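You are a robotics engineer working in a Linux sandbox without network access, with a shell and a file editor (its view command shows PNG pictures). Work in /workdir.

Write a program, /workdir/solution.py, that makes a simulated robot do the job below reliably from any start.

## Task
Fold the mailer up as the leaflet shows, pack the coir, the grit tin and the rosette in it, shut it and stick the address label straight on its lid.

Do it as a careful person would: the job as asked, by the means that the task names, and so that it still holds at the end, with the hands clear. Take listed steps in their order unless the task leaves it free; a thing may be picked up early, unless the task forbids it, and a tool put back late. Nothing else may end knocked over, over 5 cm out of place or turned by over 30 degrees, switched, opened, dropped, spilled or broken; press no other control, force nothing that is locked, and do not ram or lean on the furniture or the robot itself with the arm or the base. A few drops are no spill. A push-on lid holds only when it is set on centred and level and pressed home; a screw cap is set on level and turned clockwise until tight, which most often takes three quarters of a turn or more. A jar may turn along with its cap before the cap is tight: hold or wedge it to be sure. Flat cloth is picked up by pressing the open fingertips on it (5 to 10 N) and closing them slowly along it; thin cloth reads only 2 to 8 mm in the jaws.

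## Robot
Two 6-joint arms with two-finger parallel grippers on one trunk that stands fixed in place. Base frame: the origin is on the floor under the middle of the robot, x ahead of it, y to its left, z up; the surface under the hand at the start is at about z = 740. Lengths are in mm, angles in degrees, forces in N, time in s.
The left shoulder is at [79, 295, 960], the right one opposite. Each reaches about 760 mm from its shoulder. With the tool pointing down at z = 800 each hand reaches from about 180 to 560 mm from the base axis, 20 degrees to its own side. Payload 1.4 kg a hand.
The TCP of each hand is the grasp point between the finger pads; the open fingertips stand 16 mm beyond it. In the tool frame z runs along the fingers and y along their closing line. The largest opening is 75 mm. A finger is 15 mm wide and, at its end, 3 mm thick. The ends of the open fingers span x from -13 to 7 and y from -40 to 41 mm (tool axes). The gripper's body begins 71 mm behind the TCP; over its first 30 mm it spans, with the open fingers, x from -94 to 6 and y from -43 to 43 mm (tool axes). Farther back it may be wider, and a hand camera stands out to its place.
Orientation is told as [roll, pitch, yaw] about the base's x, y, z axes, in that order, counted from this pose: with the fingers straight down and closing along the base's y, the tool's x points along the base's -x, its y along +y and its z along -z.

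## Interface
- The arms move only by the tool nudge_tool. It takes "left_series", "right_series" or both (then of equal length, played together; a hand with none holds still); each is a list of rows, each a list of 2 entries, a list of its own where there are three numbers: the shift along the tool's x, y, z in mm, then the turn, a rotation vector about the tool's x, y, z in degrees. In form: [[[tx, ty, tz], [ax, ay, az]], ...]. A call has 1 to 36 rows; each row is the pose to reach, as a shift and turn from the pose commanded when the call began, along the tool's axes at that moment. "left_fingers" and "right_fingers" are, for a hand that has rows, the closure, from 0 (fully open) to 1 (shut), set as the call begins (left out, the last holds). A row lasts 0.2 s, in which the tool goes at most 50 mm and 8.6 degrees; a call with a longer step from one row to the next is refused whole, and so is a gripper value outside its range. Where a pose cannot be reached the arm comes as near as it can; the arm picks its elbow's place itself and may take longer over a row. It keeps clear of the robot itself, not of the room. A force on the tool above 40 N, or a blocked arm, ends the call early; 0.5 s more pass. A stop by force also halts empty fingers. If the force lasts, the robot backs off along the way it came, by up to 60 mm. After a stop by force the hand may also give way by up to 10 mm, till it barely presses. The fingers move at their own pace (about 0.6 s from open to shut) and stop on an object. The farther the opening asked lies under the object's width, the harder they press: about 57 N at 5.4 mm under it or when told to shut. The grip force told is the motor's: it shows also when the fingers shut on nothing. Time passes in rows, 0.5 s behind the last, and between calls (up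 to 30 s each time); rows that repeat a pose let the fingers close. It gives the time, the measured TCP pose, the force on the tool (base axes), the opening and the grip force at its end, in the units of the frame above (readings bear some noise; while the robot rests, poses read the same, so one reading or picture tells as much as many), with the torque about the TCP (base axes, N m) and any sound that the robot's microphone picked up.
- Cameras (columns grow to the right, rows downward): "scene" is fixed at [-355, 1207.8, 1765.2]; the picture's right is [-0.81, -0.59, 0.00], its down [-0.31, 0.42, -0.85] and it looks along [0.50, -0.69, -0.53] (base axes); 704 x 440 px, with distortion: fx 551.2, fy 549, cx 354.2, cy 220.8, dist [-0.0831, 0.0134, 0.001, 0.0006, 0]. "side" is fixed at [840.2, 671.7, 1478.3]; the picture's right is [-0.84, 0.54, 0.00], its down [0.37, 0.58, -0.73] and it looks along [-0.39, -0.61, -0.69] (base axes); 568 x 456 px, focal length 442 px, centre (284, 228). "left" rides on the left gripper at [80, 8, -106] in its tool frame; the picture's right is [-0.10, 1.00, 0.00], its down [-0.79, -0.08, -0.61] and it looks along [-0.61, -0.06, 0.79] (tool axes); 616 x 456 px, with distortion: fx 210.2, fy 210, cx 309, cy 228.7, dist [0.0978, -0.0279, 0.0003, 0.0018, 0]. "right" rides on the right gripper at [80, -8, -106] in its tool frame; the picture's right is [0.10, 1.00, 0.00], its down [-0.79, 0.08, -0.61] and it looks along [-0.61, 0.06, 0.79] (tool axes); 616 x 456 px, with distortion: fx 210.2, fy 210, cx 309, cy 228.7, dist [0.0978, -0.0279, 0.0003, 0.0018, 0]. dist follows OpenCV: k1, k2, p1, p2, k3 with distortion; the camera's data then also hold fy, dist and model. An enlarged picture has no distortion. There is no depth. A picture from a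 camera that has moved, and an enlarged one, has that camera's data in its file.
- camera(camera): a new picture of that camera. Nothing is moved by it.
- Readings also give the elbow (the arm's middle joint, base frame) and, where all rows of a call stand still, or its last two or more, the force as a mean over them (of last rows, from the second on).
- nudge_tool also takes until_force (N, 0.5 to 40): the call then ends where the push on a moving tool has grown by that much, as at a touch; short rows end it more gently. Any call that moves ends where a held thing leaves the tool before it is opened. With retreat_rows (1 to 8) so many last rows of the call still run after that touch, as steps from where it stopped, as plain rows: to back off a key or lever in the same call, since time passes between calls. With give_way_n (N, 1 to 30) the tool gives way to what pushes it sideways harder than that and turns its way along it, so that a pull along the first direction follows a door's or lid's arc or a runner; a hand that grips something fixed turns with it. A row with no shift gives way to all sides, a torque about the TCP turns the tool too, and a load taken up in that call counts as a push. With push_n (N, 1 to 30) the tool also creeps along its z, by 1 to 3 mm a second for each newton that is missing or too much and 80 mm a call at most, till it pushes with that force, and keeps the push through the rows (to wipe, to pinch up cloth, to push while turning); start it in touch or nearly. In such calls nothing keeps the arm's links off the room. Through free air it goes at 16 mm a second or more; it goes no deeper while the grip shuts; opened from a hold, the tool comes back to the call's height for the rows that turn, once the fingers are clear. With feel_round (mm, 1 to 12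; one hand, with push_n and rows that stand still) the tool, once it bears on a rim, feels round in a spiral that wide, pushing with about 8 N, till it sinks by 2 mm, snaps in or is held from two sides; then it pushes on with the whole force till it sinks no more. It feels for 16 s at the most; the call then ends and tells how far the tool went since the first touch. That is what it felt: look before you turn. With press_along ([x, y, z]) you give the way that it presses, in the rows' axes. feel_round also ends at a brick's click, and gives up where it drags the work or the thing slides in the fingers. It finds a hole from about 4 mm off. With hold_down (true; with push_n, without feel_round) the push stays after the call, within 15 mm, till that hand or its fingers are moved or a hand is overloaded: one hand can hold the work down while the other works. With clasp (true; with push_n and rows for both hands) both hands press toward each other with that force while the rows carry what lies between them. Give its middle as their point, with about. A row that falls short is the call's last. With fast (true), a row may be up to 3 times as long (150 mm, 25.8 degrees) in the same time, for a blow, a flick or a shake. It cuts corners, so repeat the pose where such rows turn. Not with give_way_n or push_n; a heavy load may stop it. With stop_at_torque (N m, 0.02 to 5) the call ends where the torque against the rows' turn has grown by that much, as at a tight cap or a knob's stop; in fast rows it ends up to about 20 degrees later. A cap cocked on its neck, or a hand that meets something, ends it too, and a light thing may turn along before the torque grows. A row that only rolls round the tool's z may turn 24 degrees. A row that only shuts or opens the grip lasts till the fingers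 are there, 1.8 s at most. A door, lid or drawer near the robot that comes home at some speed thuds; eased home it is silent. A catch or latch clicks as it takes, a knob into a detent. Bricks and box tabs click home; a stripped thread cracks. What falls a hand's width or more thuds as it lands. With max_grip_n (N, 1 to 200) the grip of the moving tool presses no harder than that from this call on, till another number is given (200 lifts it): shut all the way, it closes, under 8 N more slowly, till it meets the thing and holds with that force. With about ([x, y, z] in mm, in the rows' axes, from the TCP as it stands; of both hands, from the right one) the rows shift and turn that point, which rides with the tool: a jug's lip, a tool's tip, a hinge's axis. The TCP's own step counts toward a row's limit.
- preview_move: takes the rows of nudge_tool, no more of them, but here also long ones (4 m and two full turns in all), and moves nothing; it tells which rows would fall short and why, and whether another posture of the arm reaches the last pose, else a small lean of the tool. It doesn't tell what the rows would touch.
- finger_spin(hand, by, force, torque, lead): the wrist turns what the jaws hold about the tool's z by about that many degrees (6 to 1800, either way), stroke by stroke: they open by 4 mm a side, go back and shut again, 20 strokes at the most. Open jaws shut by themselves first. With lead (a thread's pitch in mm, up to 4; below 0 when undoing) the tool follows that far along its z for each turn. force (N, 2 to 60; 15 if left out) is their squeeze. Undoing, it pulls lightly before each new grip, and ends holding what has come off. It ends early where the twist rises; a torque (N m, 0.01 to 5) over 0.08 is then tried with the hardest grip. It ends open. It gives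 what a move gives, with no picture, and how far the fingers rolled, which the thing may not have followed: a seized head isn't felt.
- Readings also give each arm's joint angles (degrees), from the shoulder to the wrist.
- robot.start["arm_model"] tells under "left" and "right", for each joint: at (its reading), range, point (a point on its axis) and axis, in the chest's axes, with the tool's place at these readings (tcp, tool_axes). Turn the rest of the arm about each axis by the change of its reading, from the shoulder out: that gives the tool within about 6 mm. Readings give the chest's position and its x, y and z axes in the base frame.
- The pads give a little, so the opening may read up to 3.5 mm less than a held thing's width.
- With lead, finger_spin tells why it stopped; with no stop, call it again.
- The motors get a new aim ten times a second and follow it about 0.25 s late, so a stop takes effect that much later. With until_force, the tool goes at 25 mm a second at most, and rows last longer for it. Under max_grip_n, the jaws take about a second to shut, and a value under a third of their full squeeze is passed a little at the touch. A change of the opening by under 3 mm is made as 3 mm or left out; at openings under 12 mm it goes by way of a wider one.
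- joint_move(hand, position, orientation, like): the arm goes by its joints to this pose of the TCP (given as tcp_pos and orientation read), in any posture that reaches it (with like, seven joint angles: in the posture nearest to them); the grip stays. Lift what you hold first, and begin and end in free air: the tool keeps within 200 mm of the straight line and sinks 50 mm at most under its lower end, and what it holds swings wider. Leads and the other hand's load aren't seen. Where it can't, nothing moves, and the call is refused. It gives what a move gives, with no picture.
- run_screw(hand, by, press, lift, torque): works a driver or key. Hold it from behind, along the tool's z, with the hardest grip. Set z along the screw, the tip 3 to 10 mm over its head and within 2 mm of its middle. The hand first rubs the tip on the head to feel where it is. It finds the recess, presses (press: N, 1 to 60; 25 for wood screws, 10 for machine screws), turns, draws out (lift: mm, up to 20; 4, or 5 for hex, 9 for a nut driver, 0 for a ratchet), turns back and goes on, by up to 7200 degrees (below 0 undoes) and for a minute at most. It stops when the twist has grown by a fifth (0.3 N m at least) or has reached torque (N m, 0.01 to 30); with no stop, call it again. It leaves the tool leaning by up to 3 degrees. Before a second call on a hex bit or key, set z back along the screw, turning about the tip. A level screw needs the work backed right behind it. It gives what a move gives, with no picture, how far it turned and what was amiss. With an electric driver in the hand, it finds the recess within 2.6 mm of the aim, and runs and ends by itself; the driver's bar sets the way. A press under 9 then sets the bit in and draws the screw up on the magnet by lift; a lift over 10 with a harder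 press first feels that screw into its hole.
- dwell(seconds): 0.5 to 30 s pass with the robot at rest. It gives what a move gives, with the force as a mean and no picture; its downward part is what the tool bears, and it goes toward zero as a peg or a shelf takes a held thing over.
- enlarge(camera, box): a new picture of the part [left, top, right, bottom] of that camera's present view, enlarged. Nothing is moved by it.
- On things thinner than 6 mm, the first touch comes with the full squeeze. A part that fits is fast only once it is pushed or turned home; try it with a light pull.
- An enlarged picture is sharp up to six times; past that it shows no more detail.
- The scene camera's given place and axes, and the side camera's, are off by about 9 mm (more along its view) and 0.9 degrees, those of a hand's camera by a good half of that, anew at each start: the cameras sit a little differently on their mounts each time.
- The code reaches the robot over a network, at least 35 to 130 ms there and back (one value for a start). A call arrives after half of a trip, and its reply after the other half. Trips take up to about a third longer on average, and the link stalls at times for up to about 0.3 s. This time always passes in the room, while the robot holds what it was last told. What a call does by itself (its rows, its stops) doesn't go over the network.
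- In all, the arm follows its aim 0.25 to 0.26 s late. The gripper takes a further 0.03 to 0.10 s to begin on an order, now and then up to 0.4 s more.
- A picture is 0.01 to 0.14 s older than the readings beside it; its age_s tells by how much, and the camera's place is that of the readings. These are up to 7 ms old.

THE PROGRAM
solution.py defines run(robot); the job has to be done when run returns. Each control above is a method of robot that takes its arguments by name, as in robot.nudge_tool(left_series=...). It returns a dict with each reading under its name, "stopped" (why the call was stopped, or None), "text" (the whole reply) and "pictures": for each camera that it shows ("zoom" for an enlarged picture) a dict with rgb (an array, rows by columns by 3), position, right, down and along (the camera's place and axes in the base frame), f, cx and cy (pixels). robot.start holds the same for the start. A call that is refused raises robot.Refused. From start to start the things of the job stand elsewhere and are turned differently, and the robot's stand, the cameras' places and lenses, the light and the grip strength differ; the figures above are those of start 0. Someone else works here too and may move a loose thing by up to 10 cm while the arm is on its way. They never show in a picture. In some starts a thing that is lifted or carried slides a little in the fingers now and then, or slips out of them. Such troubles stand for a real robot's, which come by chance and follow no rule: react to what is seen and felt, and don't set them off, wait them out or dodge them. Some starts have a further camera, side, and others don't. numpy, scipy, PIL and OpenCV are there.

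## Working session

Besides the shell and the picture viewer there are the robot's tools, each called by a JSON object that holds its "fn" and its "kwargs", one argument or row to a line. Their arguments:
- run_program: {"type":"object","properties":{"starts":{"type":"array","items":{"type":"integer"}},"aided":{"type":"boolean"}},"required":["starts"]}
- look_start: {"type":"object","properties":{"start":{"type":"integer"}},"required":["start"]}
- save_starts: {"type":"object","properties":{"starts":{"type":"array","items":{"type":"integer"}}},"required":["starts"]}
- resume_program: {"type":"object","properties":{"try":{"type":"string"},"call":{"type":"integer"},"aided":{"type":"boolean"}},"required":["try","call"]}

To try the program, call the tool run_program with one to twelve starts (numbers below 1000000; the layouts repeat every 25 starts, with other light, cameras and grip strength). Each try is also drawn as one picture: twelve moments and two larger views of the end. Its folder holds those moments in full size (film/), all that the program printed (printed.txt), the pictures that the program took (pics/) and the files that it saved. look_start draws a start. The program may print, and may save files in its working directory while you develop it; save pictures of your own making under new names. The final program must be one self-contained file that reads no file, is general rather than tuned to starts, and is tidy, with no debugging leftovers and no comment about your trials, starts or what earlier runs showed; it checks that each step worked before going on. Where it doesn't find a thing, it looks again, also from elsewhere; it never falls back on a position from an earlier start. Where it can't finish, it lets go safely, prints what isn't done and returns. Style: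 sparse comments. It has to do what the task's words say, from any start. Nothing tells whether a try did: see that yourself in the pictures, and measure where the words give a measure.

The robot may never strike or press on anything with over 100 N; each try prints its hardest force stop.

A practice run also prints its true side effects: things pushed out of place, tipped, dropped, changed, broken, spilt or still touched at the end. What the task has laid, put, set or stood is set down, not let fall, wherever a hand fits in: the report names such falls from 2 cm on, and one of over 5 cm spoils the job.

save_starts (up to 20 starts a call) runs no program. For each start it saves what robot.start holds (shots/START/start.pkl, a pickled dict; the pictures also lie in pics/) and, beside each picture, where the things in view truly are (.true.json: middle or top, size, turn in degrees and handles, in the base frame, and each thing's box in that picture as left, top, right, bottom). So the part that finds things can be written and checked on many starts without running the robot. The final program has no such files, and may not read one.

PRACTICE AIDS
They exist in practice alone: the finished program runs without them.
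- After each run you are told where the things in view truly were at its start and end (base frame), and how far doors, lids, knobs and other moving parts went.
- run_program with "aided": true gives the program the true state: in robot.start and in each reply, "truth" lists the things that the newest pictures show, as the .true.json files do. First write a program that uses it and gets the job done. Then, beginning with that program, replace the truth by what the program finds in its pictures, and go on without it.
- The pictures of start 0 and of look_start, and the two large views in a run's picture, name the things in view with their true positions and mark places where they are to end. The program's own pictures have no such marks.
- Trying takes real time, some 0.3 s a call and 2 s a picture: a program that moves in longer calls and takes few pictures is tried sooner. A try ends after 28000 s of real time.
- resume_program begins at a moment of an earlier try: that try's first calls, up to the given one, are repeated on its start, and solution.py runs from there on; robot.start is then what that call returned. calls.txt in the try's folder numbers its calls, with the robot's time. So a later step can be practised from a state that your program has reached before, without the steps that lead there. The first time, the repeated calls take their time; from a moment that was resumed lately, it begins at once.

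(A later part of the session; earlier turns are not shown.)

```bash
cd /workdir && wc -l *.py && cat job.py
```

```text
   176 bot.py
    10 cat.py
     4 chk.py
   124 core.py
     8 crop.py
   118 dev.py
    50 dry.py
    98 eye.py
    35 hits.py
   332 job.py
   182 job_old.py
    55 kin.py
   159 lib0.py
     8 lint.py
    92 model.py
    25 plotlay.py
   228 see.py
     4 solution.py
   206 steps.py
    26 t1.py
    19 t10.py
    25 t11.py
    17 t12.py
    12 t2.py
    32 t3.py
    11 t4.py
     9 t5.py
    18 t6.py
    14 t7.py
     7 t8.py
     9 t9.py
    16 vis.py
  2129 total
from eye import *
def clearance(B,M,rooms):
    "How far the things around stay from the rooms, each given as a from, to, b from, to, floor."
    P=(B.things-M.o)@M.R; free=25
    for a0,a1,b0,b1,floor in rooms:
        d=abs(P[P[:,2]>floor,:2]-((a0+a1)/2,(b0+b1)/2))-((a1-a0)/2,(b1-b0)/2)
        free=min(free,(norm(np.maximum(d,0),1)+np.minimum(d.max(1),0)).min(initial=free))
    return free
def spot(B,x,rooms,poses=lambda M:[],turn=16):
    "The place near x where the rooms are free and the poses in reach."
    now=B.place; low=[r for r in rooms if not r[4]]
    def crowding(M):
        free=clearance(B,M,rooms); passing=min(clearance(B,Frame(*(now.o+(M.o-now.o)*k)[:2],now.yaw+(M.yaw-now.yaw)*k),low) for k in (.3,.65))
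        return -free+3*max(8-free,0)+3*max(3-passing,0)+.1*abs(M.o[1])+abs(M.yaw)+.5*abs(M.o[0]-x)
    places=[Frame(x+dx,y,yaw) for dx in (-30,-15,0,15) for y in range(-130,141,10) for yaw in range(-turn,turn+1,4)]; best=np.inf,None
    for cost,M in sorted(zip(map(crowding,places),places),key=lambda c:c[0]):
        if cost>=best[0]: break
        cost+=4*max(0,5-min((margin(h,pose) for h,pose in poses(M)),default=5))
        if cost<best[0]: best=cost,M
    best[1].cost=best[0]
    return best[1]
def room(h,a0,a1,b,floor): return a0,a1,*sorted((0,SG[h]*b)),floor
def flap(h): return room(h,-66,66,249,0)
def drag(B,T,a,b,z=0):
    "Two fingertips press on the card and slide it to T."
    def P(F,h,up,pitch=None):
        A=rv((0,-(pitches[h] if pitch is None else pitch),0))@DOWN
        return F.o+F.axes(h)@(a,b,z+up)-A@TIP,A
    pitches={h:max((0,10,20,30),key=lambda v:min(8,margin(h,P(B.place,h,90,v),P(T,h,70,v)))) for h in SG}
    for _ in range(3):
        B.travel({h:P(B.place,h,90) for h in SG},{L:0,R:0}); M=look(B,L)
        if norm(P(M,L,90)[0]-B.cmd[L][0])<25: break
    B.go({h:P(M,h,14) for h in SG},rest=1)
    for h in SG: B.feel(h)
    goal={h:B.pose(h)[0]+P(T,h,0)[0]-P(M,h,0)[0] for h in SG}
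    for _ in range(3):
        d={h:(goal[h]-B.pose(h)[0])*(1,1,0) for h in SG}; far=max(map(norm,d.values())); n=int(far/12)+1
        if far<5: break
        B.shift({h:[d[h]*min(1,i/n) for i in range(1,n+2)] for h in SG},push_n=6,along=-UP)
    for h in SG: B.level(h)
    B.shift({h:[UP*z for z in (4,15,40,70)] for h in SG}); B.expect(T)
    B.travel({h:lookout(T,h) for h in SG}); look(B,L,15)
def off(M,T): return norm(M.o-T.o)+3*abs(M.yaw-T.yaw)
def pry_pose(M,h,z,roll=0):
    return turned(M(h,(206,162,z),lean(-15.6,5.7),pad=(0,37.5,0)),M.o+M.axes(h)@(206,95,0),M.R[:,0]*SG[h]*roll)
def pry(B,h):
    "One fingertip pins the lid, the other bears on the wing's edge, and the hand rolls the wing up."
    P=lambda M,z: pry_pose(M,h,z)
    M=approach(B,h,lambda M:P(M,80),75); B.go({h:P(M,22)},rest=1); B.settle(h); B.go({h:P(M,10)}); B.feel(h)
    inward=-M.axes(h)[:,1]; axis=np.cross(UP,inward); half=vec(0,37.5*np.sign(B.cmd[h][1][:,1]@inward),0); p=B.pose(h)[0]
    B.shift({h:[inward*min(24,5*i) for i in range(1,8)]},push_n=3,along=-UP)
    B.shift({h:[-inward*(18-(B.pose(h)[0]-p)@inward)]*2},push_n=3,along=-UP)
    press=dict(push_n=21,along=-UP); B.shift({h:[0*UP]*5},**press)
    for _ in range(12):
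        if vec(*B.last[h+'_moment'])@axis<-.0075*B.force(h)[2]: break
        B.turn(h,axis,1.2,TIP-half,**press)
    B.jaws(h,0,6,max_grip_n=9,**press)
    held=B.width(h)>62
    if held: B.turn(h,axis,36,TIP+half,**press)
    B.jaws(h,75,max_grip_n=200); B.sync(h); B.shift({h:[(UP-inward*.4)*z for z in (4,8,12,25,40)]}); B.sync(h)
    return held
def wing_pose(M,h,wall,lid,wing,skew=0,r=69,out=0,z=0):
    "The hand on its wing. wall and lid are counted from the table, and skew turns the hand in the wing's plane."
    run=vec(cd(lid),0,sd(lid)); across=vec(0,cd(wing),0)+vec(-sd(lid),0,cd(lid))*sd(wing)
    return M(h,vec(64+69*cd(wall),93+out,1.5+69*sd(wall)+z)+r*run+56*across,across*cd(skew)+run*sd(skew),-run,vec(-3,0,-2))
def pinch_wing(B,h):
    B.expect(**{h+'_wing':12}); M=approach(B,h,lambda M:wing_pose(M,h,0,0,35,out=45,z=75),46,**{h+'_wing':8})
    P=lambda out,z=0: wing_pose(M,h,0,0,35,out=out,z=z)
    B.go({h:[P(32,30),P(32,8)]},{h:46},rest=1); B.settle(h); B.feel(h,4); inward=-M.axes(h)[:,1]
    B.shift({h:[5*UP]*2+[5*UP+inward*min(32,8*i) for i in range(1,6)]}); B.jaws(h,0,4); B.cmd[h]=P(0)[0]+B.cmd[h][0]-B.pose(h)[0],B.cmd[h][1]
    return B.width(h)>1
def wing_spot(B,h):
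    poses=lambda M:[(h,pose) for pose in (pry_pose(M,h,12,44),wing_pose(M,h,0,0,35,out=32),wing_pose(M,h,45,45,26,3),wing_pose(M,h,70,70,20,10),wing_pose(M,h,46,46,18,16))]
    return spot(B,310,[flap(L),flap(R),room(h,140,270,275,50)],poses)
def crease_spot(B,h):
    o=OTHER[h]; grips=[(46,46,18,16),(144,144,-10,32),(88,68,14,32)]
    return spot(B,405,[flap(L),flap(R)],lambda M:[(h,wing_pose(M,h,*v)) for v in grips]+[(o,crease_pose(M,o,22,50,56))])
def crease_pose(M,h,a,b,z,ahead=7): return M(h,(a,b,z),lean(ahead,5),0)
def take_wing(B):
    "Gets a wing between one hand's fingers."
    B.first=h=min(SG,key=lambda h:wing_spot(B,h).cost+crease_spot(B,h).cost)
    T=wing_spot(B,h)
    for _ in range(6):
        for _ in range(3):
            if off(B.place,T)>13: drag(B,T,10,135)
        if not pry(B,h): continue
        if pinch_wing(B,h): return
        B.jaws(h,46); B.go({h:lifted(drawn(B.cmd[h],40),60)}); review(B,h,**{h+'_wing':8})
    raise Failed('the blank could not be lifted')
def raise_back(B):
    "Swings the back wall up by the wing while the other hand pins the base."
    h=B.first; o=OTHER[h]; M=B.place
    G=lambda angle,wing,skew=0,**k: wing_pose(M,h,angle,angle,wing,skew,**k)
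    H=lambda z: M(o,(-35,35,z),lean(-20,10),0)
    B.travel({o:H(90)},{o:0}); B.go({o:H(14)},rest=1); B.hold(o,22)
    B.go({h:[G(*v) for v in [(12,33),(25,30),(45,26,3),(70,20,10),(90,15,22),(70,16,20),(46,18,16)]]},step=12,rest=1); B.unhold(o,30*UP)
    M=crease_spot(B,h); B.go({h:G(46,18,16),o:H(40)},step=15); B.go({o:H(14)},rest=1); B.hold(o,22)
    B.go({h:[G(70,16,22),G(90,10,30),G(104,0,32),G(106,0,32,z=-10)]},step=12,rest=1); B.unhold(o,M.axes(o)@(-12,10,25))
    B.go({o:[M(o,(-55,120,60),lean(-20,10),0),M(o,(-45,210,130),lean(-14,8),0)]})
    B.go({h:[G(125,-5,32,z=-10),G(144,-10,32,z=-10)],o:M(o,(40,220,130),lean(-3,5),0)},step=16,rest=1)
    B.expect(M,back=140,lid=0,**{h+'_wing':-10})
    need(B.width(h)>1,'the wing slipped out')
def crease_back(B):
    "Presses the back wall nearly flat, so that it springs back to upright."
    h=B.first; o=OTHER[h]; M=look(B,o,12,free=False,back=10,lid=10,**{h+'_wing':8})
    G=lambda wall,lid,wing=-10,force=0,z=0: lead(h,wing_pose(M,h,wall,lid,wing,32,66,z=z),force*M.R@(sd(lid),0,-cd(lid)))
    P=lambda *v: crease_pose(M,o,*v)
    B.go({o:[P(22,50,110,0),P(22,50,56)]},rest=1)
    for wall,force in ((142,3),(156,7),(167,6),(173,6),(178,5)):
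        B.go({h:G(min(wall,160),138,z=-4),o:lead(o,P(64+57*cd(wall),50,2+60*sd(wall)),M.R@(-force,0,-2*force),TIP)},step=5,rest=1)
    B.go({h:[G(158,120,-3,3),G(158,102,4,4)]},step=8,rest=1)
    B.go({h:[G(155,130,-6),G(140,132,-8,0,-5)],o:[B.cmd[o],P(20,50,60)]},step=12); B.go({o:[P(40,70,110,0),P(90,230,130,0)]})
    B.go({h:[G(120,100,2,0,-4),G(100,76,12)]},step=12,rest=1); B.expect(M,back=100,lid=-22,left_back_ear=-40,right_back_ear=-40,**{h+'_wing':12})
    review(B,o,75,shift=12,tilt=4,back=8,lid=8,**{h+'_wing':8})
def wall_pose(M,h,angle,wall=None,depth=34,width=0):
    "The hand at an angle to the base, with the front wall's edge on the lower finger."
    wall=angle if wall is None else wall; up=vec(-cd(angle),0,sd(angle))
    return M(h,vec(-64-69.5*cd(wall),52,1.5+69.5*sd(wall))-depth*up+width/2*vec(sd(angle),0,cd(angle)),up*cd(24)+(0,sd(24),0),0)
def raise_front(B):
    "The box is lifted by the wing, so that the other hand can take the front wall and stand it up."
    h=B.first; o=OTHER[h]; M=B.place; lift=lambda pose,k=1: lifted(turned(pose,M.o+M.axes(h)@(0,-246,0),M.R[:,0]*SG[h]*10*k),25*k)
    B.go({h:[lift(wing_pose(M,h,88,68,18,32,66),k) for k in (.5,1)]},step=12,rest=1); B.box=Mailer(*lift((M.o,M.R)),B.box.A); B.expect(back=90,**{h+'_wing':15})
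    look(B,o,12,4,back=8,lid=6,**{h+'_wing':5}); F=B.place; F.o,F.R=B.box.o,B.box.R
    depth=min(34,((F.o+F.axes(o)@(-133.5,52,0))[2]-TABLE-14)/sd(60))
    B.travel({o:wall_pose(F,o,60,0,-45,56)},{o:75}); B.settle(o); B.go({o:wall_pose(F,o,60,0,depth,58)},step=12,rest=1)
    for wall,width in ((10,45),(28,24),(60,0)): B.insist({o:wall_pose(F,o,60,wall,34,width)},{o:width},rest=2)
    need(B.width(o)>1,'the front wall was missed')
    M=B.place; B.jaws(h,36); B.go({h:drawn(B.cmd[h],42)},step=15)
    B.go({o:wall_pose(M,o,97)},step=10,turn=4,rest=1)
    B.expect(M,front=87,**{h+'_wing':10}); review(B,h,0,shift=12,back=6,lid=6,**{h+'_wing':8})
def tow(B,h,T):
    "Slides the box, held by a wall, to T."
    B.go({h:carried(B.cmd[h],B.place,T)},step=15,turn=4,rest=2); B.expect(T)
# For each angle of an ear: how far out and how high it is pushed, and the hand's heading and leans.
BACK_EAR=vec((-46,50,26,265,4,46),(0,46,26,240,10,44),(30,42,29,220,2,45),(60,38,34,198,-24,40),(90,36,36,197,-34,22),(170,44,36,198,-37,20))
FRONT_EAR=vec((0,42,36,208,-6,8),(90,42,36,208,-2,15),(170,44,36,208,0,21))
def ear_pose(M,h,end,wall,angle,gap=4,force=0,beyond=0,up=0):
    "end is -1 for a front ear and 1 for a back ear."
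    angles,*table=(BACK_EAR if end>0 else FRONT_EAR).T; r,z,cam,ahead,out=(np.interp(angle,angles,v) for v in table); r+=beyond
    n=vec(-end*cd(angle),-sd(angle),0); p=vec(end*(64+z*cd(wall)/sd(wall)-r*sd(angle)),100+r*cd(angle),z+up)-n*gap
    return lead(h,M(h,p,lean(ahead,out),cam,vec(4,0,16)),M.axes(h)@n*force)
def ear_reach(h): return lambda M:[(h,ear_pose(M,h,end,88,angle,gap)) for end,angle,gap in ((1,-46,28),(1,90,4),(1,176,4),(-1,0,24),(-1,176,4))]
def fold_ear(B,h,end):
    "Bends an ear far enough in to stay in."
    wall='back' if end>0 else 'front'; ear=h+' '+wall+' ear'; start=-46 if end>0 and B.box.A[ear]<20 else 0; M=B.place
    P=lambda *v,**k: ear_pose(M,h,end,B.box.A[wall],*v,**k)
    behind=[M(h,(45,205,112),lean(-14,32),245),P(start,28,beyond=45,up=25),P(start,28,beyond=42),P(start,28,beyond=4)] if end>0 else [P(0,24,beyond=10,up=75),P(0,24,beyond=8)]
    B.travel({h:behind[0]},{h:0}); B.go({h:behind[1:]},rest=1)
    B.go({h:[P(a,4,2) for a in (start,start/2,0,30,60,90,120,140,160)]+[P(176,4,5)]},step=8,rest=2)
    B.go({h:[P(140),P(110),P(100,up=25),P(100,up=70)]},step=15,rest=1)
    B.expect(**{ear:85}); look(B,h,12,front=2,back=3,lid=3,**{h+'_front_ear':35 if end<0 else 2,h+'_back_ear':45 if end>0 else 5})
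def fold_ears(B,h):
    for end,ear in ((1,' back ear'),(-1,' front ear')):
        for _ in range(3):
            if B.box.A[h+ear]<62: fold_ear(B,h,end)
        need(B.box.A[h+ear]>=62,'the '+h+ear+' does not stay in')
    B.travel({h:B.place(h,(-40,140,150),lean(-15,15),-130)})
def stand_walls(B,h):
    "Sets the front wall upright with the hand that holds it, and pushes the back wall upright by the wing."
    o=OTHER[h]
    for _ in range(4):
        M=review(B,h,front=5,back=5,lid=4,**{h+'_front_ear':5,h+'_back_ear':5}); A=B.box.A; more=88.5-A['front']
        if abs(more)<2 and A['back']>86: break
        if abs(more)>=2: B.go({o:turned(B.cmd[o],M.o-64*M.R[:,0],M.R[:,1]*more)},rest=2); B.expect(front=88)
        if A['back']<=86:
            lid=A['back']+A['lid']; P=lambda a,b: M(h,(64+a+66*cd(lid),b,70+66*sd(lid)),slant(40,0),(0,0,-1))
            B.travel({h:P(40,200)}); B.go({h:[P(45,125),P(-45,125),P(10,125),P(10,200)]},step=12); B.expect(back=89)
def side_pose(M,h,b,z,out=0,w=0,force=(0,0),finger=-1,ahead=-29,a=-12):
    "finger is -1 for the inner finger and 1 for the outer one."
    up=unit(vec(np.tan(np.radians(ahead)),sd(out),cd(out)))
    return lead(h,M(h,(a,b,z),up,pad=vec(0,finger*cd(out),-finger*sd(out))*(w/2+1e-3)),M.axes(h)@vec(0,*force),TIP)
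def hold_ears(B,h):
    "Pinches both ears where they meet, which keeps the front and back walls up."
    S=lambda M,b,z,a=2: side_pose(M,h,b,z,ahead=-34,a=a)
    M=approach(B,h,lambda M:S(M,130,110,-12),46,**{h+'_front_ear':5,h+'_back_ear':5})
    B.go({h:[S(M,106,90,-8),S(M,106,40),S(M,106,13)]},rest=1); B.settle(h)
    B.go({h:S(M,100,13)},{h:20},rest=1); B.settle(h); B.jaws(h,0)
    need(B.width(h)>1,'the ears were missed'); B.expect(**{h+'_front_ear':90,h+'_back_ear':90})
def let_go(B,h,width=36):
    B.jaws(h,width); B.sync(h); B.leave(h,[drawn(B.cmd[h],15),lifted(drawn(B.cmd[h],15),95)])
def raise_side(B,h,tilt=15):
    "The other hand tips the box, so that a finger gets under the side flap and stands it up."
    o=OTHER[h]; flat=B.cmd[o]; M=approach(B,h,lambda M:side_pose(M,h,235,165,30),0); S=lambda *a,**k: side_pose(M,h,*a,**k)
    def tipped(angle): return turned(flat,flat[0]+flat[1]@TIP,M.R@(SG[h]*angle,0,0))
    def P(angle,outer,out,r=60,gap=3,force=3):
        a=angle+outer; hinge=vec(-100+203*cd(angle),203*sd(angle))
        return S(*hinge+r*vec(cd(a),sd(a))+gap*vec(sd(a),-cd(a)),out,force=force*vec(-sd(a),cd(a)))
    B.go({h:S(255,175,35),o:tipped(tilt)},turn=3,rest=1)
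    B.go({h:[S(270,130,50),S(262,80,58)]},rest=1); B.go({h:P(tilt,0,62,60,10,0)},step=12,rest=1)
    for v in [(tilt,20,56),(tilt*.6,40,52),(0,62,48),(0,88,45)]:
        B.go({h:P(*v),o:tipped(v[0])},step=8,turn=3,rest=1)
def roll(B,h):
    "Rolls the inner wall over the ears and squeezes it down."
    M=B.place; S=lambda *a,**k: side_pose(M,h,*a,**k)
    B.go({h:S(110,105,42,0,(-3,0))},step=8,rest=1); B.go({h:S(104,110,42,75,(-3,0))},{h:75},step=8,rest=1)
    B.go({h:[S(72,102,45,75,(-3,-2)),S(54,72,45,75,(0,-4))]},step=8,rest=1)
    for w,out,z in [(60,34,22),(52,18,15),(46,0,9),(32,0,9),(20,0,10),(0,0,10)]:
        B.insist({h:S(106,z,out,max(w,10),(0,0),1)},{h:w},rest=2)
    B.jaws(h,36); B.go({h:[S(100,60),S(100,100)]}); B.expect(**{h+'_outer':90,h+'_top':85,h+'_inner':95})
def seat(B,h):
    "Strokes the double wall down till its tabs are in their slots."
    M=look(B,h,5); S=lambda z,**k: side_pose(M,h,100,z,**k); stroke=dict(ahead=-25,a=-5)
    B.go({h:S(48,**stroke)},{h:26},rest=1); B.settle(h); B.jaws(h,0,6,max_grip_n=12)
    B.go({h:S(33,**stroke)},step=3,rest=1); B.jaws(h,26,max_grip_n=200); B.sync(h)
    B.go({h:S(92)}); B.go({h:S(84,a=5)},{h:0},rest=2); B.settle(h); B.hold(h,22); B.unhold(h,25*UP)
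    B.expect(**{h+'_outer':90,h+'_top':91,h+'_inner':88})
def hold_side(B,h):
    M=look(B,h,5); S=lambda z: side_pose(M,h,100,z,ahead=-30,a=0)
    B.go({h:S(95)},{h:36},rest=1); B.go({h:S(30)},rest=1); B.settle(h); B.jaws(h,0)
    need(B.width(h)>5,'the side wall was missed')
def side_rooms(h): return [room(h,-150,110,275,50),room(h,-110,70,330,76)]
def side_reach(h): return lambda M:[(h,side_pose(M,h,*v)) for v in ((235,165,30),(262,80,58),(160,60,62),(54,72,45,75),(100,92))]
def first_ears(B):
    h=B.first; o=OTHER[h]
    tow(B,o,spot(B,385,[flap(L),flap(R),side_rooms(h)[0]],ear_reach(h))); B.hold(o,18); B.expect(front=87); review(B,h)
    fold_ears(B,h); stand_walls(B,h); hold_ears(B,h); B.unhold(o,0*UP); let_go(B,o,30)
def second_ears(B):
    h=B.first; o=OTHER[h]; review(B,o,0,front=3)
    tow(B,h,spot(B,385,[flap(L),flap(R),*side_rooms(o)],lambda M:ear_reach(o)(M)+side_reach(o)(M))); review(B,o); fold_ears(B,o)
def lock_side(B,h):
    raise_side(B,h); roll(B,h); seat(B,h)
def first_side(B):
    o=OTHER[B.first]; lock_side(B,o); hold_side(B,o); let_go(B,B.first,40)
    B.expect(**{B.first+'_front_ear':84,B.first+'_back_ear':80})
def second_side(B):
    h=B.first; o=OTHER[h]; review(B,h,0,**{h+'_front_ear':8,h+'_back_ear':8})
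    tow(B,o,spot(B,385,[flap(h),room(o,-120,70,170,0),*side_rooms(h)],side_reach(h))); lock_side(B,h)
    tow(B,o,Frame(375,40,0)); let_go(B,o,40); B.travel({h:lookout(B.place,h)}); review(B,o)
# For each of the goods: its widths, where along the box it lands and where it is slid to, and the hand's lean.
GOODS={'coir':((44,64),-49,-49,20),'grit tin':((51,),21,10,14),'rosette':((43,),65,59,8)}
def grasp(place,side,tilt):
    "A hand that closes across side and leans toward it, with its fingertips at place."
    T=axes(-UP*cd(tilt)-side*sd(tilt),side)
    return place-T@vec(3,0,16),T
def best_grasp(name,F):
    "The heading, lean and width with which a thing is best taken."
    widths,_,_,least=GOODS[name]; turns=[(F.yaw+90*k,widths[k%2]) for k in range(4)] if name=='coir' else [(turn,widths[0]) for turn in range(0,360,15)]
    def worth(g):
        reach=margin(L,*(grasp(F.o+UP*z,g[0],g[1]) for z in (10,80)))
        return min(reach,8)+reach/50+g[0][1]/4-(g[1]-least)/3-(g[2]-widths[0])/2
    return max(((rv(UP*turn)[:,0],least+more,width) for turn,width in turns for more in (0,6,12)),key=worth)
def fetch(B,name):
    "Takes one of the goods off the board; gives the lean of the hand."
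    side,tilt,width=best_grasp(name,B.seen[name]); opening=min(75,width+24)
    F=close_in(B,L,name,lambda F:grasp(F.o+UP*80,*best_grasp(name,F)[:2]),opening)
    side,tilt,width=min((best_grasp(name,F),(side,tilt,width)),key=lambda g:(name!='coir')*-g[0]@B.cmd[L][1][:,0]); G=lambda z: grasp(F.o+UP*z,side,tilt)
    B.go({L:G(45)},{L:min(75,width+24)},rest=1); B.settle(L); B.go({L:G(16)},step=12,rest=1); B.settle(L,tries=1); B.feel(L,4); foot=B.tip(L)[2]-TABLE
    need(foot<20,'a finger landed on the '+name)
    B.go({L:G(foot+4)},rest=1); B.jaws(L,0,6,max_grip_n=12); need(abs(B.width(L)-width)<8,'the '+name+' was missed')
    need(B.go({L:[G(foot+20),G(75)]},step=15),'the '+name+' slipped')
    return tilt
def put(B,name,tilt):
    _,land,b,_=GOODS[name]; P=lambda M,b,z: grasp(M.o+M.R@(-2,b,z),M.R[:,1],tilt)
    B.travel({L:P(B.place,190,100)},step=25); M=approach(B,L,lambda M:P(M,land,105)); B.settle(L)
    need(B.go({L:[P(M,land,30),P(M,land,10),P(M,b,8)]},step=12,rest=1),'the '+name+' did not go in')
    B.jaws(L,B.width(L)+8,max_grip_n=200); B.go({L:[P(M,b+10*sd(tilt),25),P(M,b+30*sd(tilt),115)]},step=20)
def unpacked(B):
    "The goods that are not seen in the box."
    M=approach(B,L,lambda M:M(L,(-15,20,135),lean(-15,5)),0); cam=B.shot(L).view(B.err)
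    for name in GOODS: B.judge_thing(name,spy(cam,name,3,M,90),cam)  #D
    return [name for name in GOODS if spy(cam,name,3,M,90) is None]
def pack(B):
    left=list(GOODS); scout(B,L,*left)  #D
    for name in left: put(B,name,fetch(B,name))
    need(not unpacked(B),'not packed')
def lid_angle(B): return B.box.A['back']+B.box.A['lid']-90
def on_lid(lid,u,v=0):
    "A point u along the lid from its hinge and v off its inner face; lid is counted from upright."
    return vec(64-u*sd(lid)-v*cd(lid),0,70+u*cd(lid)-v*sd(lid))
def hold_front(B,h):
    P=lambda M,z,a=-63: M(h,(a,66,z),lean(0,23),0)
    M=approach(B,h,lambda M:P(M,120,-80),30); B.go({h:[P(M,85),P(M,42)]},rest=1); B.settle(h); B.jaws(h,0)
    need(B.width(h)>1,'the front wall was missed')
def leave_front(B,h):
    B.jaws(h,30); B.sync(h); B.shift({h:[B.place.axes(h)@(-z/8,z/3,z) for z in (10,30,50,80,110)]}); B.travel({h:lookout(B.place,h)})
def turn_wing(B,h):
    "Pinches a wing and turns it forward."
    M=B.place; lid=lid_angle(B); wing=max(B.box.A[h+' wing'],-lid/2); P=lambda lid,wing: wing_pose(M,h,90,90+lid,wing,38,72)
    B.travel({h:drawn(P(lid,wing),60)},{h:44}); B.go({h:P(lid,wing)},rest=1); B.jaws(h,0)
    if B.width(h)>1: B.go({h:[P(lid+(8-lid)*k,wing+(104-wing)*k) for k in (.25,.5,.75,1)]+[P(4,80),P(0,56)]},step=12,rest=1)
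    B.jaws(h,30); B.leave(h,drawn(B.cmd[h],55))
    B.expect(lid=lid/2+90-B.box.A['back'],**{h+'_wing':45}); review(B,h,0,shift=12,lid=8,**{h+'_wing':22})
def squeeze_wing(B,h):
    "The front finger pushes a wing inward, and the jaws press it onto the lid."
    M=B.place; lid=lid_angle(B); run=on_lid(lid,1)-on_lid(lid,0)
    def P(b,ahead,width,force=0):
        pose=M(h,on_lid(lid,64,ahead-width/2)+(0,b,0),run*sd(24)+(0,cd(24),0),-run)
        return lead(h,pose,M.axes(h)@(0,-force,0),TIP)
    B.travel({h:drawn(P(150,36,60),45)},{h:60}); B.go({h:P(150,36,60)},rest=1); B.settle(h); B.go({h:[P(75,34,60,2),P(50,26,60,2)]},step=10,rest=1)
    for b,ahead,width in ((40,22,42),(38,19,29),(38,15,19)): B.insist({h:P(b,ahead,width,1)},{h:width},rest=2)
    B.insist({h:P(50,28,46)},{h:46}); B.leave(h,[P(105,32,46),drawn(P(130,32,46),50)])
    B.expect(**{h+'_wing':85}); review(B,h,0,shift=12,lid=8,**{h+'_wing':22})
def fold_wing(B,h):
    review(B,h,0,lid=8,**{h+'_wing':8})
    for _ in range(5):
        if B.box.A[h+' wing']<40: turn_wing(B,h)
        elif B.box.A[h+' wing']<78: squeeze_wing(B,h)
    need(B.box.A[h+' wing']>70,'the '+h+' wing does not stay in')
def fold_flaps(B):
    hold_front(B,L); fold_wing(B,R); leave_front(B,L); hold_front(B,R); fold_wing(B,L)
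def tuck(B):  #D
    for _ in range(3):
        if B.box.A['tuck']<30: fold_tuck(B,L)
    leave_front(B,R); need(B.box.A['tuck']>25,'the tuck flap does not stay in')
def tuck_pose(M,h,lid,angle,back=0,down=0):
    "The hand on the tuck flap, whose angle is counted from upright."
    way=lambda a: vec(-sd(a),0,cd(a)); out=np.interp(angle,[20,80],[38,25])
    return drawn(M(h,on_lid(lid,125)+45*way(angle)-15*way(max(angle,3))+(0,25,-down),way(max(angle,3))*cd(out)+(0,sd(out),0),0),back)
def fold_tuck(B,h):
    M=review(B,h,56,lid=8,tuck=8); lid=lid_angle(B); now=lid+B.box.A['tuck']; P=lambda *v: tuck_pose(M,h,*v)
    B.travel({h:P(lid,now,70)}); B.go({h:P(lid,now)},rest=1); B.jaws(h,0); need(B.width(h)>1,'the tuck flap was missed')
    B.go({h:[P(lid/2,25,0,6),P(0,50,0,10),P(0,70,0,12),P(0,84,0,12)]},step=12,turn=5,rest=1); B.go({h:P(0,45)},step=12,turn=5,rest=1)
    B.jaws(h,30); B.leave(h,P(0,45,70),rest=1); B.expect(lid=0,tuck=40); review(B,h,shift=12,lid=8,tuck=15)
def shut_pose(M,h,lid,tuck,width,tilt,gap=2):
    a=lid+tuck; p=on_lid(lid,125)+42*vec(-sd(a),0,cd(a))+gap*vec(cd(a),0,sd(a))
    return M(h,p+(0,10,0),lean(-tilt,8),0,pad=vec(-cd(tilt),0,-sd(tilt))*width/2)
def shut(B,h):
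    "One hand tips the lid forward and bends the tuck flap in; the other presses the lid home."
    o=OTHER[h]; M=B.place; lid=lid_angle(B); P=lambda *v: shut_pose(M,h,*v); start=P(lid,B.box.A['tuck'],75,25,18)
    B.travel({h:lifted(start,45)},{h:75}); B.go({h:start},rest=1)
    B.go({h:[P(*v) for v in [(lid+2,55,75,24),(6,75,75,22),(14,95,75,20),(26,105,75,18),(36,110,75,15)]]},step=8,rest=1)
    for v in [(37,115,60,13),(38,122,48,12),(38,130,38,13)]: B.insist({h:P(*v)},{h:v[2]},step=8,rest=2)
    for lid in (48,58,66,72): B.insist({h:P(lid,130,38,lid-25)},step=8,rest=1)
    Q=lambda lid,gap: M(o,on_lid(lid,55,-gap)+(0,45,0),lean(-3,25),0)
    B.travel({o:Q(72,70)},{o:0}); B.go({o:Q(72,0)},step=10,rest=1); B.insist({h:drawn(B.cmd[h],50)},step=8,rest=1)
    B.go({o:[Q(lid,-3) for lid in (80,86,92)]},step=5,rest=1); B.hold(o,15); B.unhold(o,70*UP)
    B.expect(lid=90,tuck=90,left_wing=90,right_wing=90); B.travel({h:lookout(M,h)}); review(B,o,shift=15,lid=6)
def shut_box(B): shut(B,L)
def prepare(B):
    B.box=survey(B); B.set_gauge(B.box)  #D
    scout(B,L,*GOODS); scout(B,R,'label'); B.things=obstacles(B)
STAGES=[prepare,take_wing,raise_back,crease_back,raise_front,first_ears,second_ears,first_side,second_side,pack,fold_flaps,tuck,shut_box]
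```

```bash
cd /workdir && cat bot.py
```

```text
from see import *
import re
JOINTS=[0,1,3,4,5,6]
def lean(ahead=0,out=0):
    "Direction from fingertip to wrist for a lean away from the robot and outward."
    return unit([np.tan(np.radians(ahead)),np.tan(np.radians(out)),1])
def slant(rise,around): return vec(cd(rise)*sd(around),cd(rise)*cd(around),sd(rise))
def heading(c):
    "The camera's side of the hand: 0 is outward, -90 is toward the robot."
    return vec(sd(c),cd(c),0)
class Frame:
    "A place on the table. Each hand sees it mirrored: a runs away from the robot and b outward."
    def __init__(s,x,y,yaw):
        s.o=vec(x,y,TABLE); s.yaw=yaw; s.R=rv((0,0,yaw))
    def axes(s,h): return s.R*(1,SG[h],1)
    def __call__(s,h,tip,up=UP,cam=-90,at=TIP,pad=None):
        A=s.axes(h); T=axes(-A@up,A@(heading(cam) if np.isscalar(cam) else vec(*cam))); p=s.o+A@vec(*tip)-T@at
        if pad is not None: p=p-T[:,1]*np.sign(T[:,1]@A@vec(*pad))*norm(pad)
        return p,T
    def local(s,h,X): return s.axes(h).T@(X-s.o)
    def moved(s,a=0,b=0,turn=0): return Frame(*(s.o+s.R@(a,b,0))[:2],s.yaw+turn)
def reading(r,h):
    T=Rotation.from_euler('xyz',r[h+'_orientation'],degrees=True).as_matrix()@DOWN
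    return vec(*r[h+'_tcp_pos']),T,vec(*r[h+'_joint angles'])[JOINTS]
class Shot:
    "A hand's picture, with the camera's place in the tool's axes."
    def __init__(s,h,picture,r):
        s.h=h; s.cam=Cam(picture); p,T,s.q=reading(r,h); s.mount=T.T@(s.cam.o-p),T.T@s.cam.R
    def place(s,err):
        p,T=true_pose(s.h,s.q,err)
        return p+T@(s.mount[0]+err[12:15]),T@rv(err[15:])@s.mount[1]
    def view(s,err):
        s.cam.o,s.cam.R=s.place(err[s.h])
        return s.cam
def calibrate(sights,tips,blank):
    "Both arms' errors and the blank's place, from where each picture shows the blank and the fingertips."
    def unpack(z): return {L:z[:18]*SPREAD,R:z[18:36]*SPREAD},Mailer(blank.o+(*z[36:38]*30,0),rv(UP*z[38]*5)@blank.R)
    def misfit(z):
        err,box=unpack(z); out=[]
        for shot,o,Q in sights:
            o1,Q1=shot.place(err[shot.h]); d=np.r_[(box.o+box.R@(o+160*Q[:,2])-o1-160*Q1[:,2])/.9,np.degrees(cv2.Rodrigues(box.R@Q@Q1.T)[0][:,0])/.22]
            out+=list(d/np.sqrt(1+norm(d)/4))
        for shot,rays,points in tips:
            e=err[shot.h]; d=(points-shot.mount[0]-e[12:15])@rv(e[15:])@shot.mount[1]; d=(d[:,:2]/d[:,2:]-rays).ravel()*300
            out+=list(d/np.sqrt(1+norm(d)/4))
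        return np.r_[out,z]
    best=least_squares(misfit,np.zeros(39),method='lm',ftol=1e-4)
    return *unpack(best.x),norm(best.fun[:6*len(sights)].reshape(-1,6),1)
def sight(shot,box):
    return shot,box.R.T@(shot.cam.o-box.o),box.R.T@shot.cam.R
def tip_sight(shot,width):
    points=vec((6.2,-2-width/2,16),(6.2,2+width/2,16)) if width>10 else vec((5.9,0,16))
    cam=shot.cam; found=fingertips(cam,cam.px((points-shot.mount[0])@shot.mount[1]@cam.R.T+cam.o))
    return [] if found is None else [(shot,(cam.ray(found)@cam.R)[:,:2],points)]
class Failed(Exception):
    "A step did not work."
def need(fine,trouble):
    if not fine: raise Failed(trouble)
def lifted(pose,z): return pose[0]+UP*z,pose[1]
def drawn(pose,back): return pose[0]-pose[1][:,2]*back,pose[1]
def turned(pose,pivot,turn): return pivot+rv(turn)@(pose[0]-pivot),rv(turn)@pose[1]
def carried(pose,M,T): return T.o+T.R@M.R.T@(pose[0]-M.o),T.R@M.R.T@pose[1]
def margin(h,*poses): return min(ik(h,*pose)[1] for pose in poses)
class Bot:
    "The two arms, commanded and read in true poses."
    def __init__(s,robot):
        s.robot=robot; s.last=robot.start; s.err={h:np.zeros(18) for h in SG}; s.cmd={}; s.pressed={}; s.stop=None; s.misfit=[]; s.seen={}
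        s.sync(L,R)
    def call(s,name,**kw):
        r=getattr(s.robot,name)(**kw)
        if 'left_tcp_pos' in r: s.last=r
        return r
    def pose(s,h):
        p,T,q=reading(s.last,h); P,_,T0=fk(h,q); p1,T1=true_pose(h,q,s.err[h])
        return p+p1-P[6],T1@T0.T@T
    def tip(s,h,at=TIP):
        p,T=s.pose(h)
        return p+T@at
    def force(s,h): return vec(*s.last.get(h+'_mean force',s.last[h+'_wrist_force']))
    def width(s,h): return s.last[h+'_grip_width']
    def sync(s,*hands):
        for h in hands: s.cmd[h]=s.pose(h)
    def recalibrate(s,sights,tips,blank):
        s.err,blank,s.misfit=calibrate(sights,tips,blank); s.sync(L,R)
        return blank
    def level(s,h): s.cmd[h]=np.r_[s.cmd[h][0][:2],s.pose(h)[0][2]],s.cmd[h][1]
    def send(s,rows,jaws=None,along=None,**options):
        "Plays poses; tells whether all of them were played."
        for i in range(0,len(next(iter(rows.values()))),36):
            args=dict(options)
            for h in rows:
                p0,T0=read_pose(h,s.cmd[h],s.err[h]); poses=[read_pose(h,row,s.err[h]) for row in rows[h][i:i+36]]
                args[h+'_series']=[[(T0.T@(p-p0)).round(3).tolist(),logR(T0.T@T).round(3).tolist()] for p,T in poses]
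                if jaws and h in jaws: args[h+'_fingers']=1-jaws[h]/75
                if along is not None: args['press_along']=(s.cmd[h][1].T@unit(along)).round(4).tolist()
                s.cmd[h]=rows[h][i:i+36][-1]
            r=s.call('nudge_tool',**args); s.stop=r['stopped'] or ('out of reach' if 'out of reach' in r['text'] else None)
            if s.stop:
                s.sync(*rows); s.row=i+int((re.findall(r'row (\d+)',r['text']) or [1])[0])
                return False
        return True
    def insist(s,ways,jaws=None,**options):
        "A move that goes on when card gives way between the fingers."
        for _ in range(3):
            if s.go(ways,jaws,**options) or 'left the tool' not in s.stop: break
    def go(s,ways,jaws=None,step=25,turn=6,rest=0,**options):
        "Moves the hands together through their lists of poses, and passes over those that are out of reach."
        ways={h:[s.cmd[h]]+(w if isinstance(w,list) else [w]) for h,w in ways.items()}; rows={h:[] for h in ways}; leg=[]
        for k in range(1,max(map(len,ways.values()))):
            legs={h:(w[min(k-1,len(w)-1)],w[min(k,len(w)-1)]) for h,w in ways.items()}
            n=1+int(max(max(norm(b[0]-a[0])/step,norm(logR(a[1].T@b[1]))/turn) for a,b in legs.values())); leg+=[k]*n
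            for h,(a,b) in legs.items():
                d=logR(a[1].T@b[1]); rows[h]+=[(a[0]+(b[0]-a[0])*i/n,a[1]@rv(d*i/n)) for i in range(1,n+1)]
        if s.send({h:w+w[-1:]*rest for h,w in rows.items()},jaws,**options): return True
        k=leg[min(s.row,len(leg))-1]
        return s.stop=='out of reach' and k<leg[-1] and s.go({h:w[k+1:] or w[-1:] for h,w in ways.items()},jaws,step,turn,rest,**options)
    def leave(s,h,way,**options):
        "A move that has to take a hand clear of the card."
        s.go({h:way},**options); end=way[-1] if isinstance(way,list) else way
        need(norm(s.pose(h)[0]-end[0])<30,'the '+h+' hand did not get clear')
    def travel(s,goals,jaws=None,step=35):
        "Nearly straight moves in free air on which the wrists turn as their joints do."
        def between(h,k):
            (p0,T0),(p1,T1)=s.cmd[h],goals[h]; P,_,T=fk(h,ik(h,p0,T0)[0]*(1-k)+ik(h,p1,T1)[0]*k); p=p0+(p1-p0)*k
            return p if margin(h,(p,T))>4 else P[6],T
        for _ in range(2):
            if s.go({h:[between(h,k) for k in (.25,.5,.75)]+[goals[h]] for h in goals},jaws,step,8,1): return s.settle(*goals,tries=1,tol=7)
            if s.stop!='out of reach': break
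        need(all(norm(s.cmd[h][0]-p)<15 for h,(p,T) in goals.items()),'a hand did not get through: '+s.stop)
    def reaches(s,h,pose):
        p0,T0=read_pose(h,s.cmd[h],s.err[h]); q0,q1=ik(h,p0,T0)[0],ik(h,*read_pose(h,pose,s.err[h]))[0]
        rows=[fk(h,q0+(q1-q0)*k) for k in (.25,.5,.75,1)]
        text=s.call('preview_move',**{h+'_series':[[(T0.T@(P[6]-p0)).tolist(),logR(T0.T@T).tolist()] for P,_,T in rows]})['text']
        return 'row 4' not in text
    def shift(s,ways,jaws=None,**options):
        return s.send({h:[(s.cmd[h][0]+d,s.cmd[h][1]) for d in ds] for h,ds in ways.items()},jaws,**options)
    def jaws(s,h,width,rows=2,**options): return s.shift({h:[0*UP]*rows},{h:width},**options)
    def settle(s,*hands,tries=2,tol=1.2):
        "Takes out what a hand in free air stands off its command."
        goal=dict(s.cmd)
        for _ in range(tries):
            off={h:goal[h][0]-s.pose(h)[0] for h in hands}
            if max(map(norm,off.values()))<tol: break
            if not s.shift({h:[d*min(.8,12/(norm(d)+1e-9))]*2 for h,d in off.items()}): return
        s.cmd.update(goal)
    def turn(s,h,axis,angle,at,step=3,**options):
        p,T=s.cmd[h]; n=int(abs(angle)/step)+1
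        return s.send({h:[turned((p,T),p+T@at,axis*angle*min(1,i/n)) for i in range(1,n+2)]},**options)
    def feel(s,h,force=8):
        "Lowers the hand till it stands on something."
        for rows in (5,3,3,3,3,3):
            z=s.tip(h)[2]; s.shift({h:[0*UP]*rows},push_n=force,along=-UP)
            if z-s.tip(h)[2]<1 or s.force(h)[2]>force+1: break
        s.level(h)
    def hold(s,h,force=22):
        s.feel(h); s.pressed[h]=0*UP; more=force-8
        for _ in range(3):
            d=give(h,s.pose(h),-UP*more,TIP); n=int(norm(d)/8)+1; s.pressed[h]=s.pressed[h]+d
            s.shift({h:[d*min(1,i/n) for i in range(1,n+2)]}); more=force+2-s.force(h)[2]
            if more<5: break
    def unhold(s,h,away=50*UP):
        d=-s.pressed.pop(h,0*UP); s.shift({h:[d/2,d,d]+[d+away*i/3 for i in (1,2,3,3)]}); s.sync(h)
    @property
    def place(s): return Frame(*s.box.o[:2],np.degrees(np.arctan2(-s.box.R[0,1],s.box.R[1,1])))
    def expect(s,place=None,**angles):
        "Tells the model of the mailer what has been done to it."
        if place: s.box=Mailer(place.o,place.R,s.box.A)
        s.box.A.update({n.replace('_',' '):a for n,a in angles.items()})
    def shot(s,h):
        r=s.call('camera',camera=h)
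        return Shot(h,r['pictures'][h],s.last)
def give(h,pose,force,at):
    "How far the command has to lead for a fingertip to push with this force."
    P,A,T=fk(h,ik(h,*pose)[0]); J=np.cross(A,(P[6]+T@at-P[:6])/1000).T
    return 1000*J@(J.T@force/STIFFNESS)
def lead(h,pose,force,at=EDGE): return pose[0]+give(h,pose,force,at),pose[1]
```

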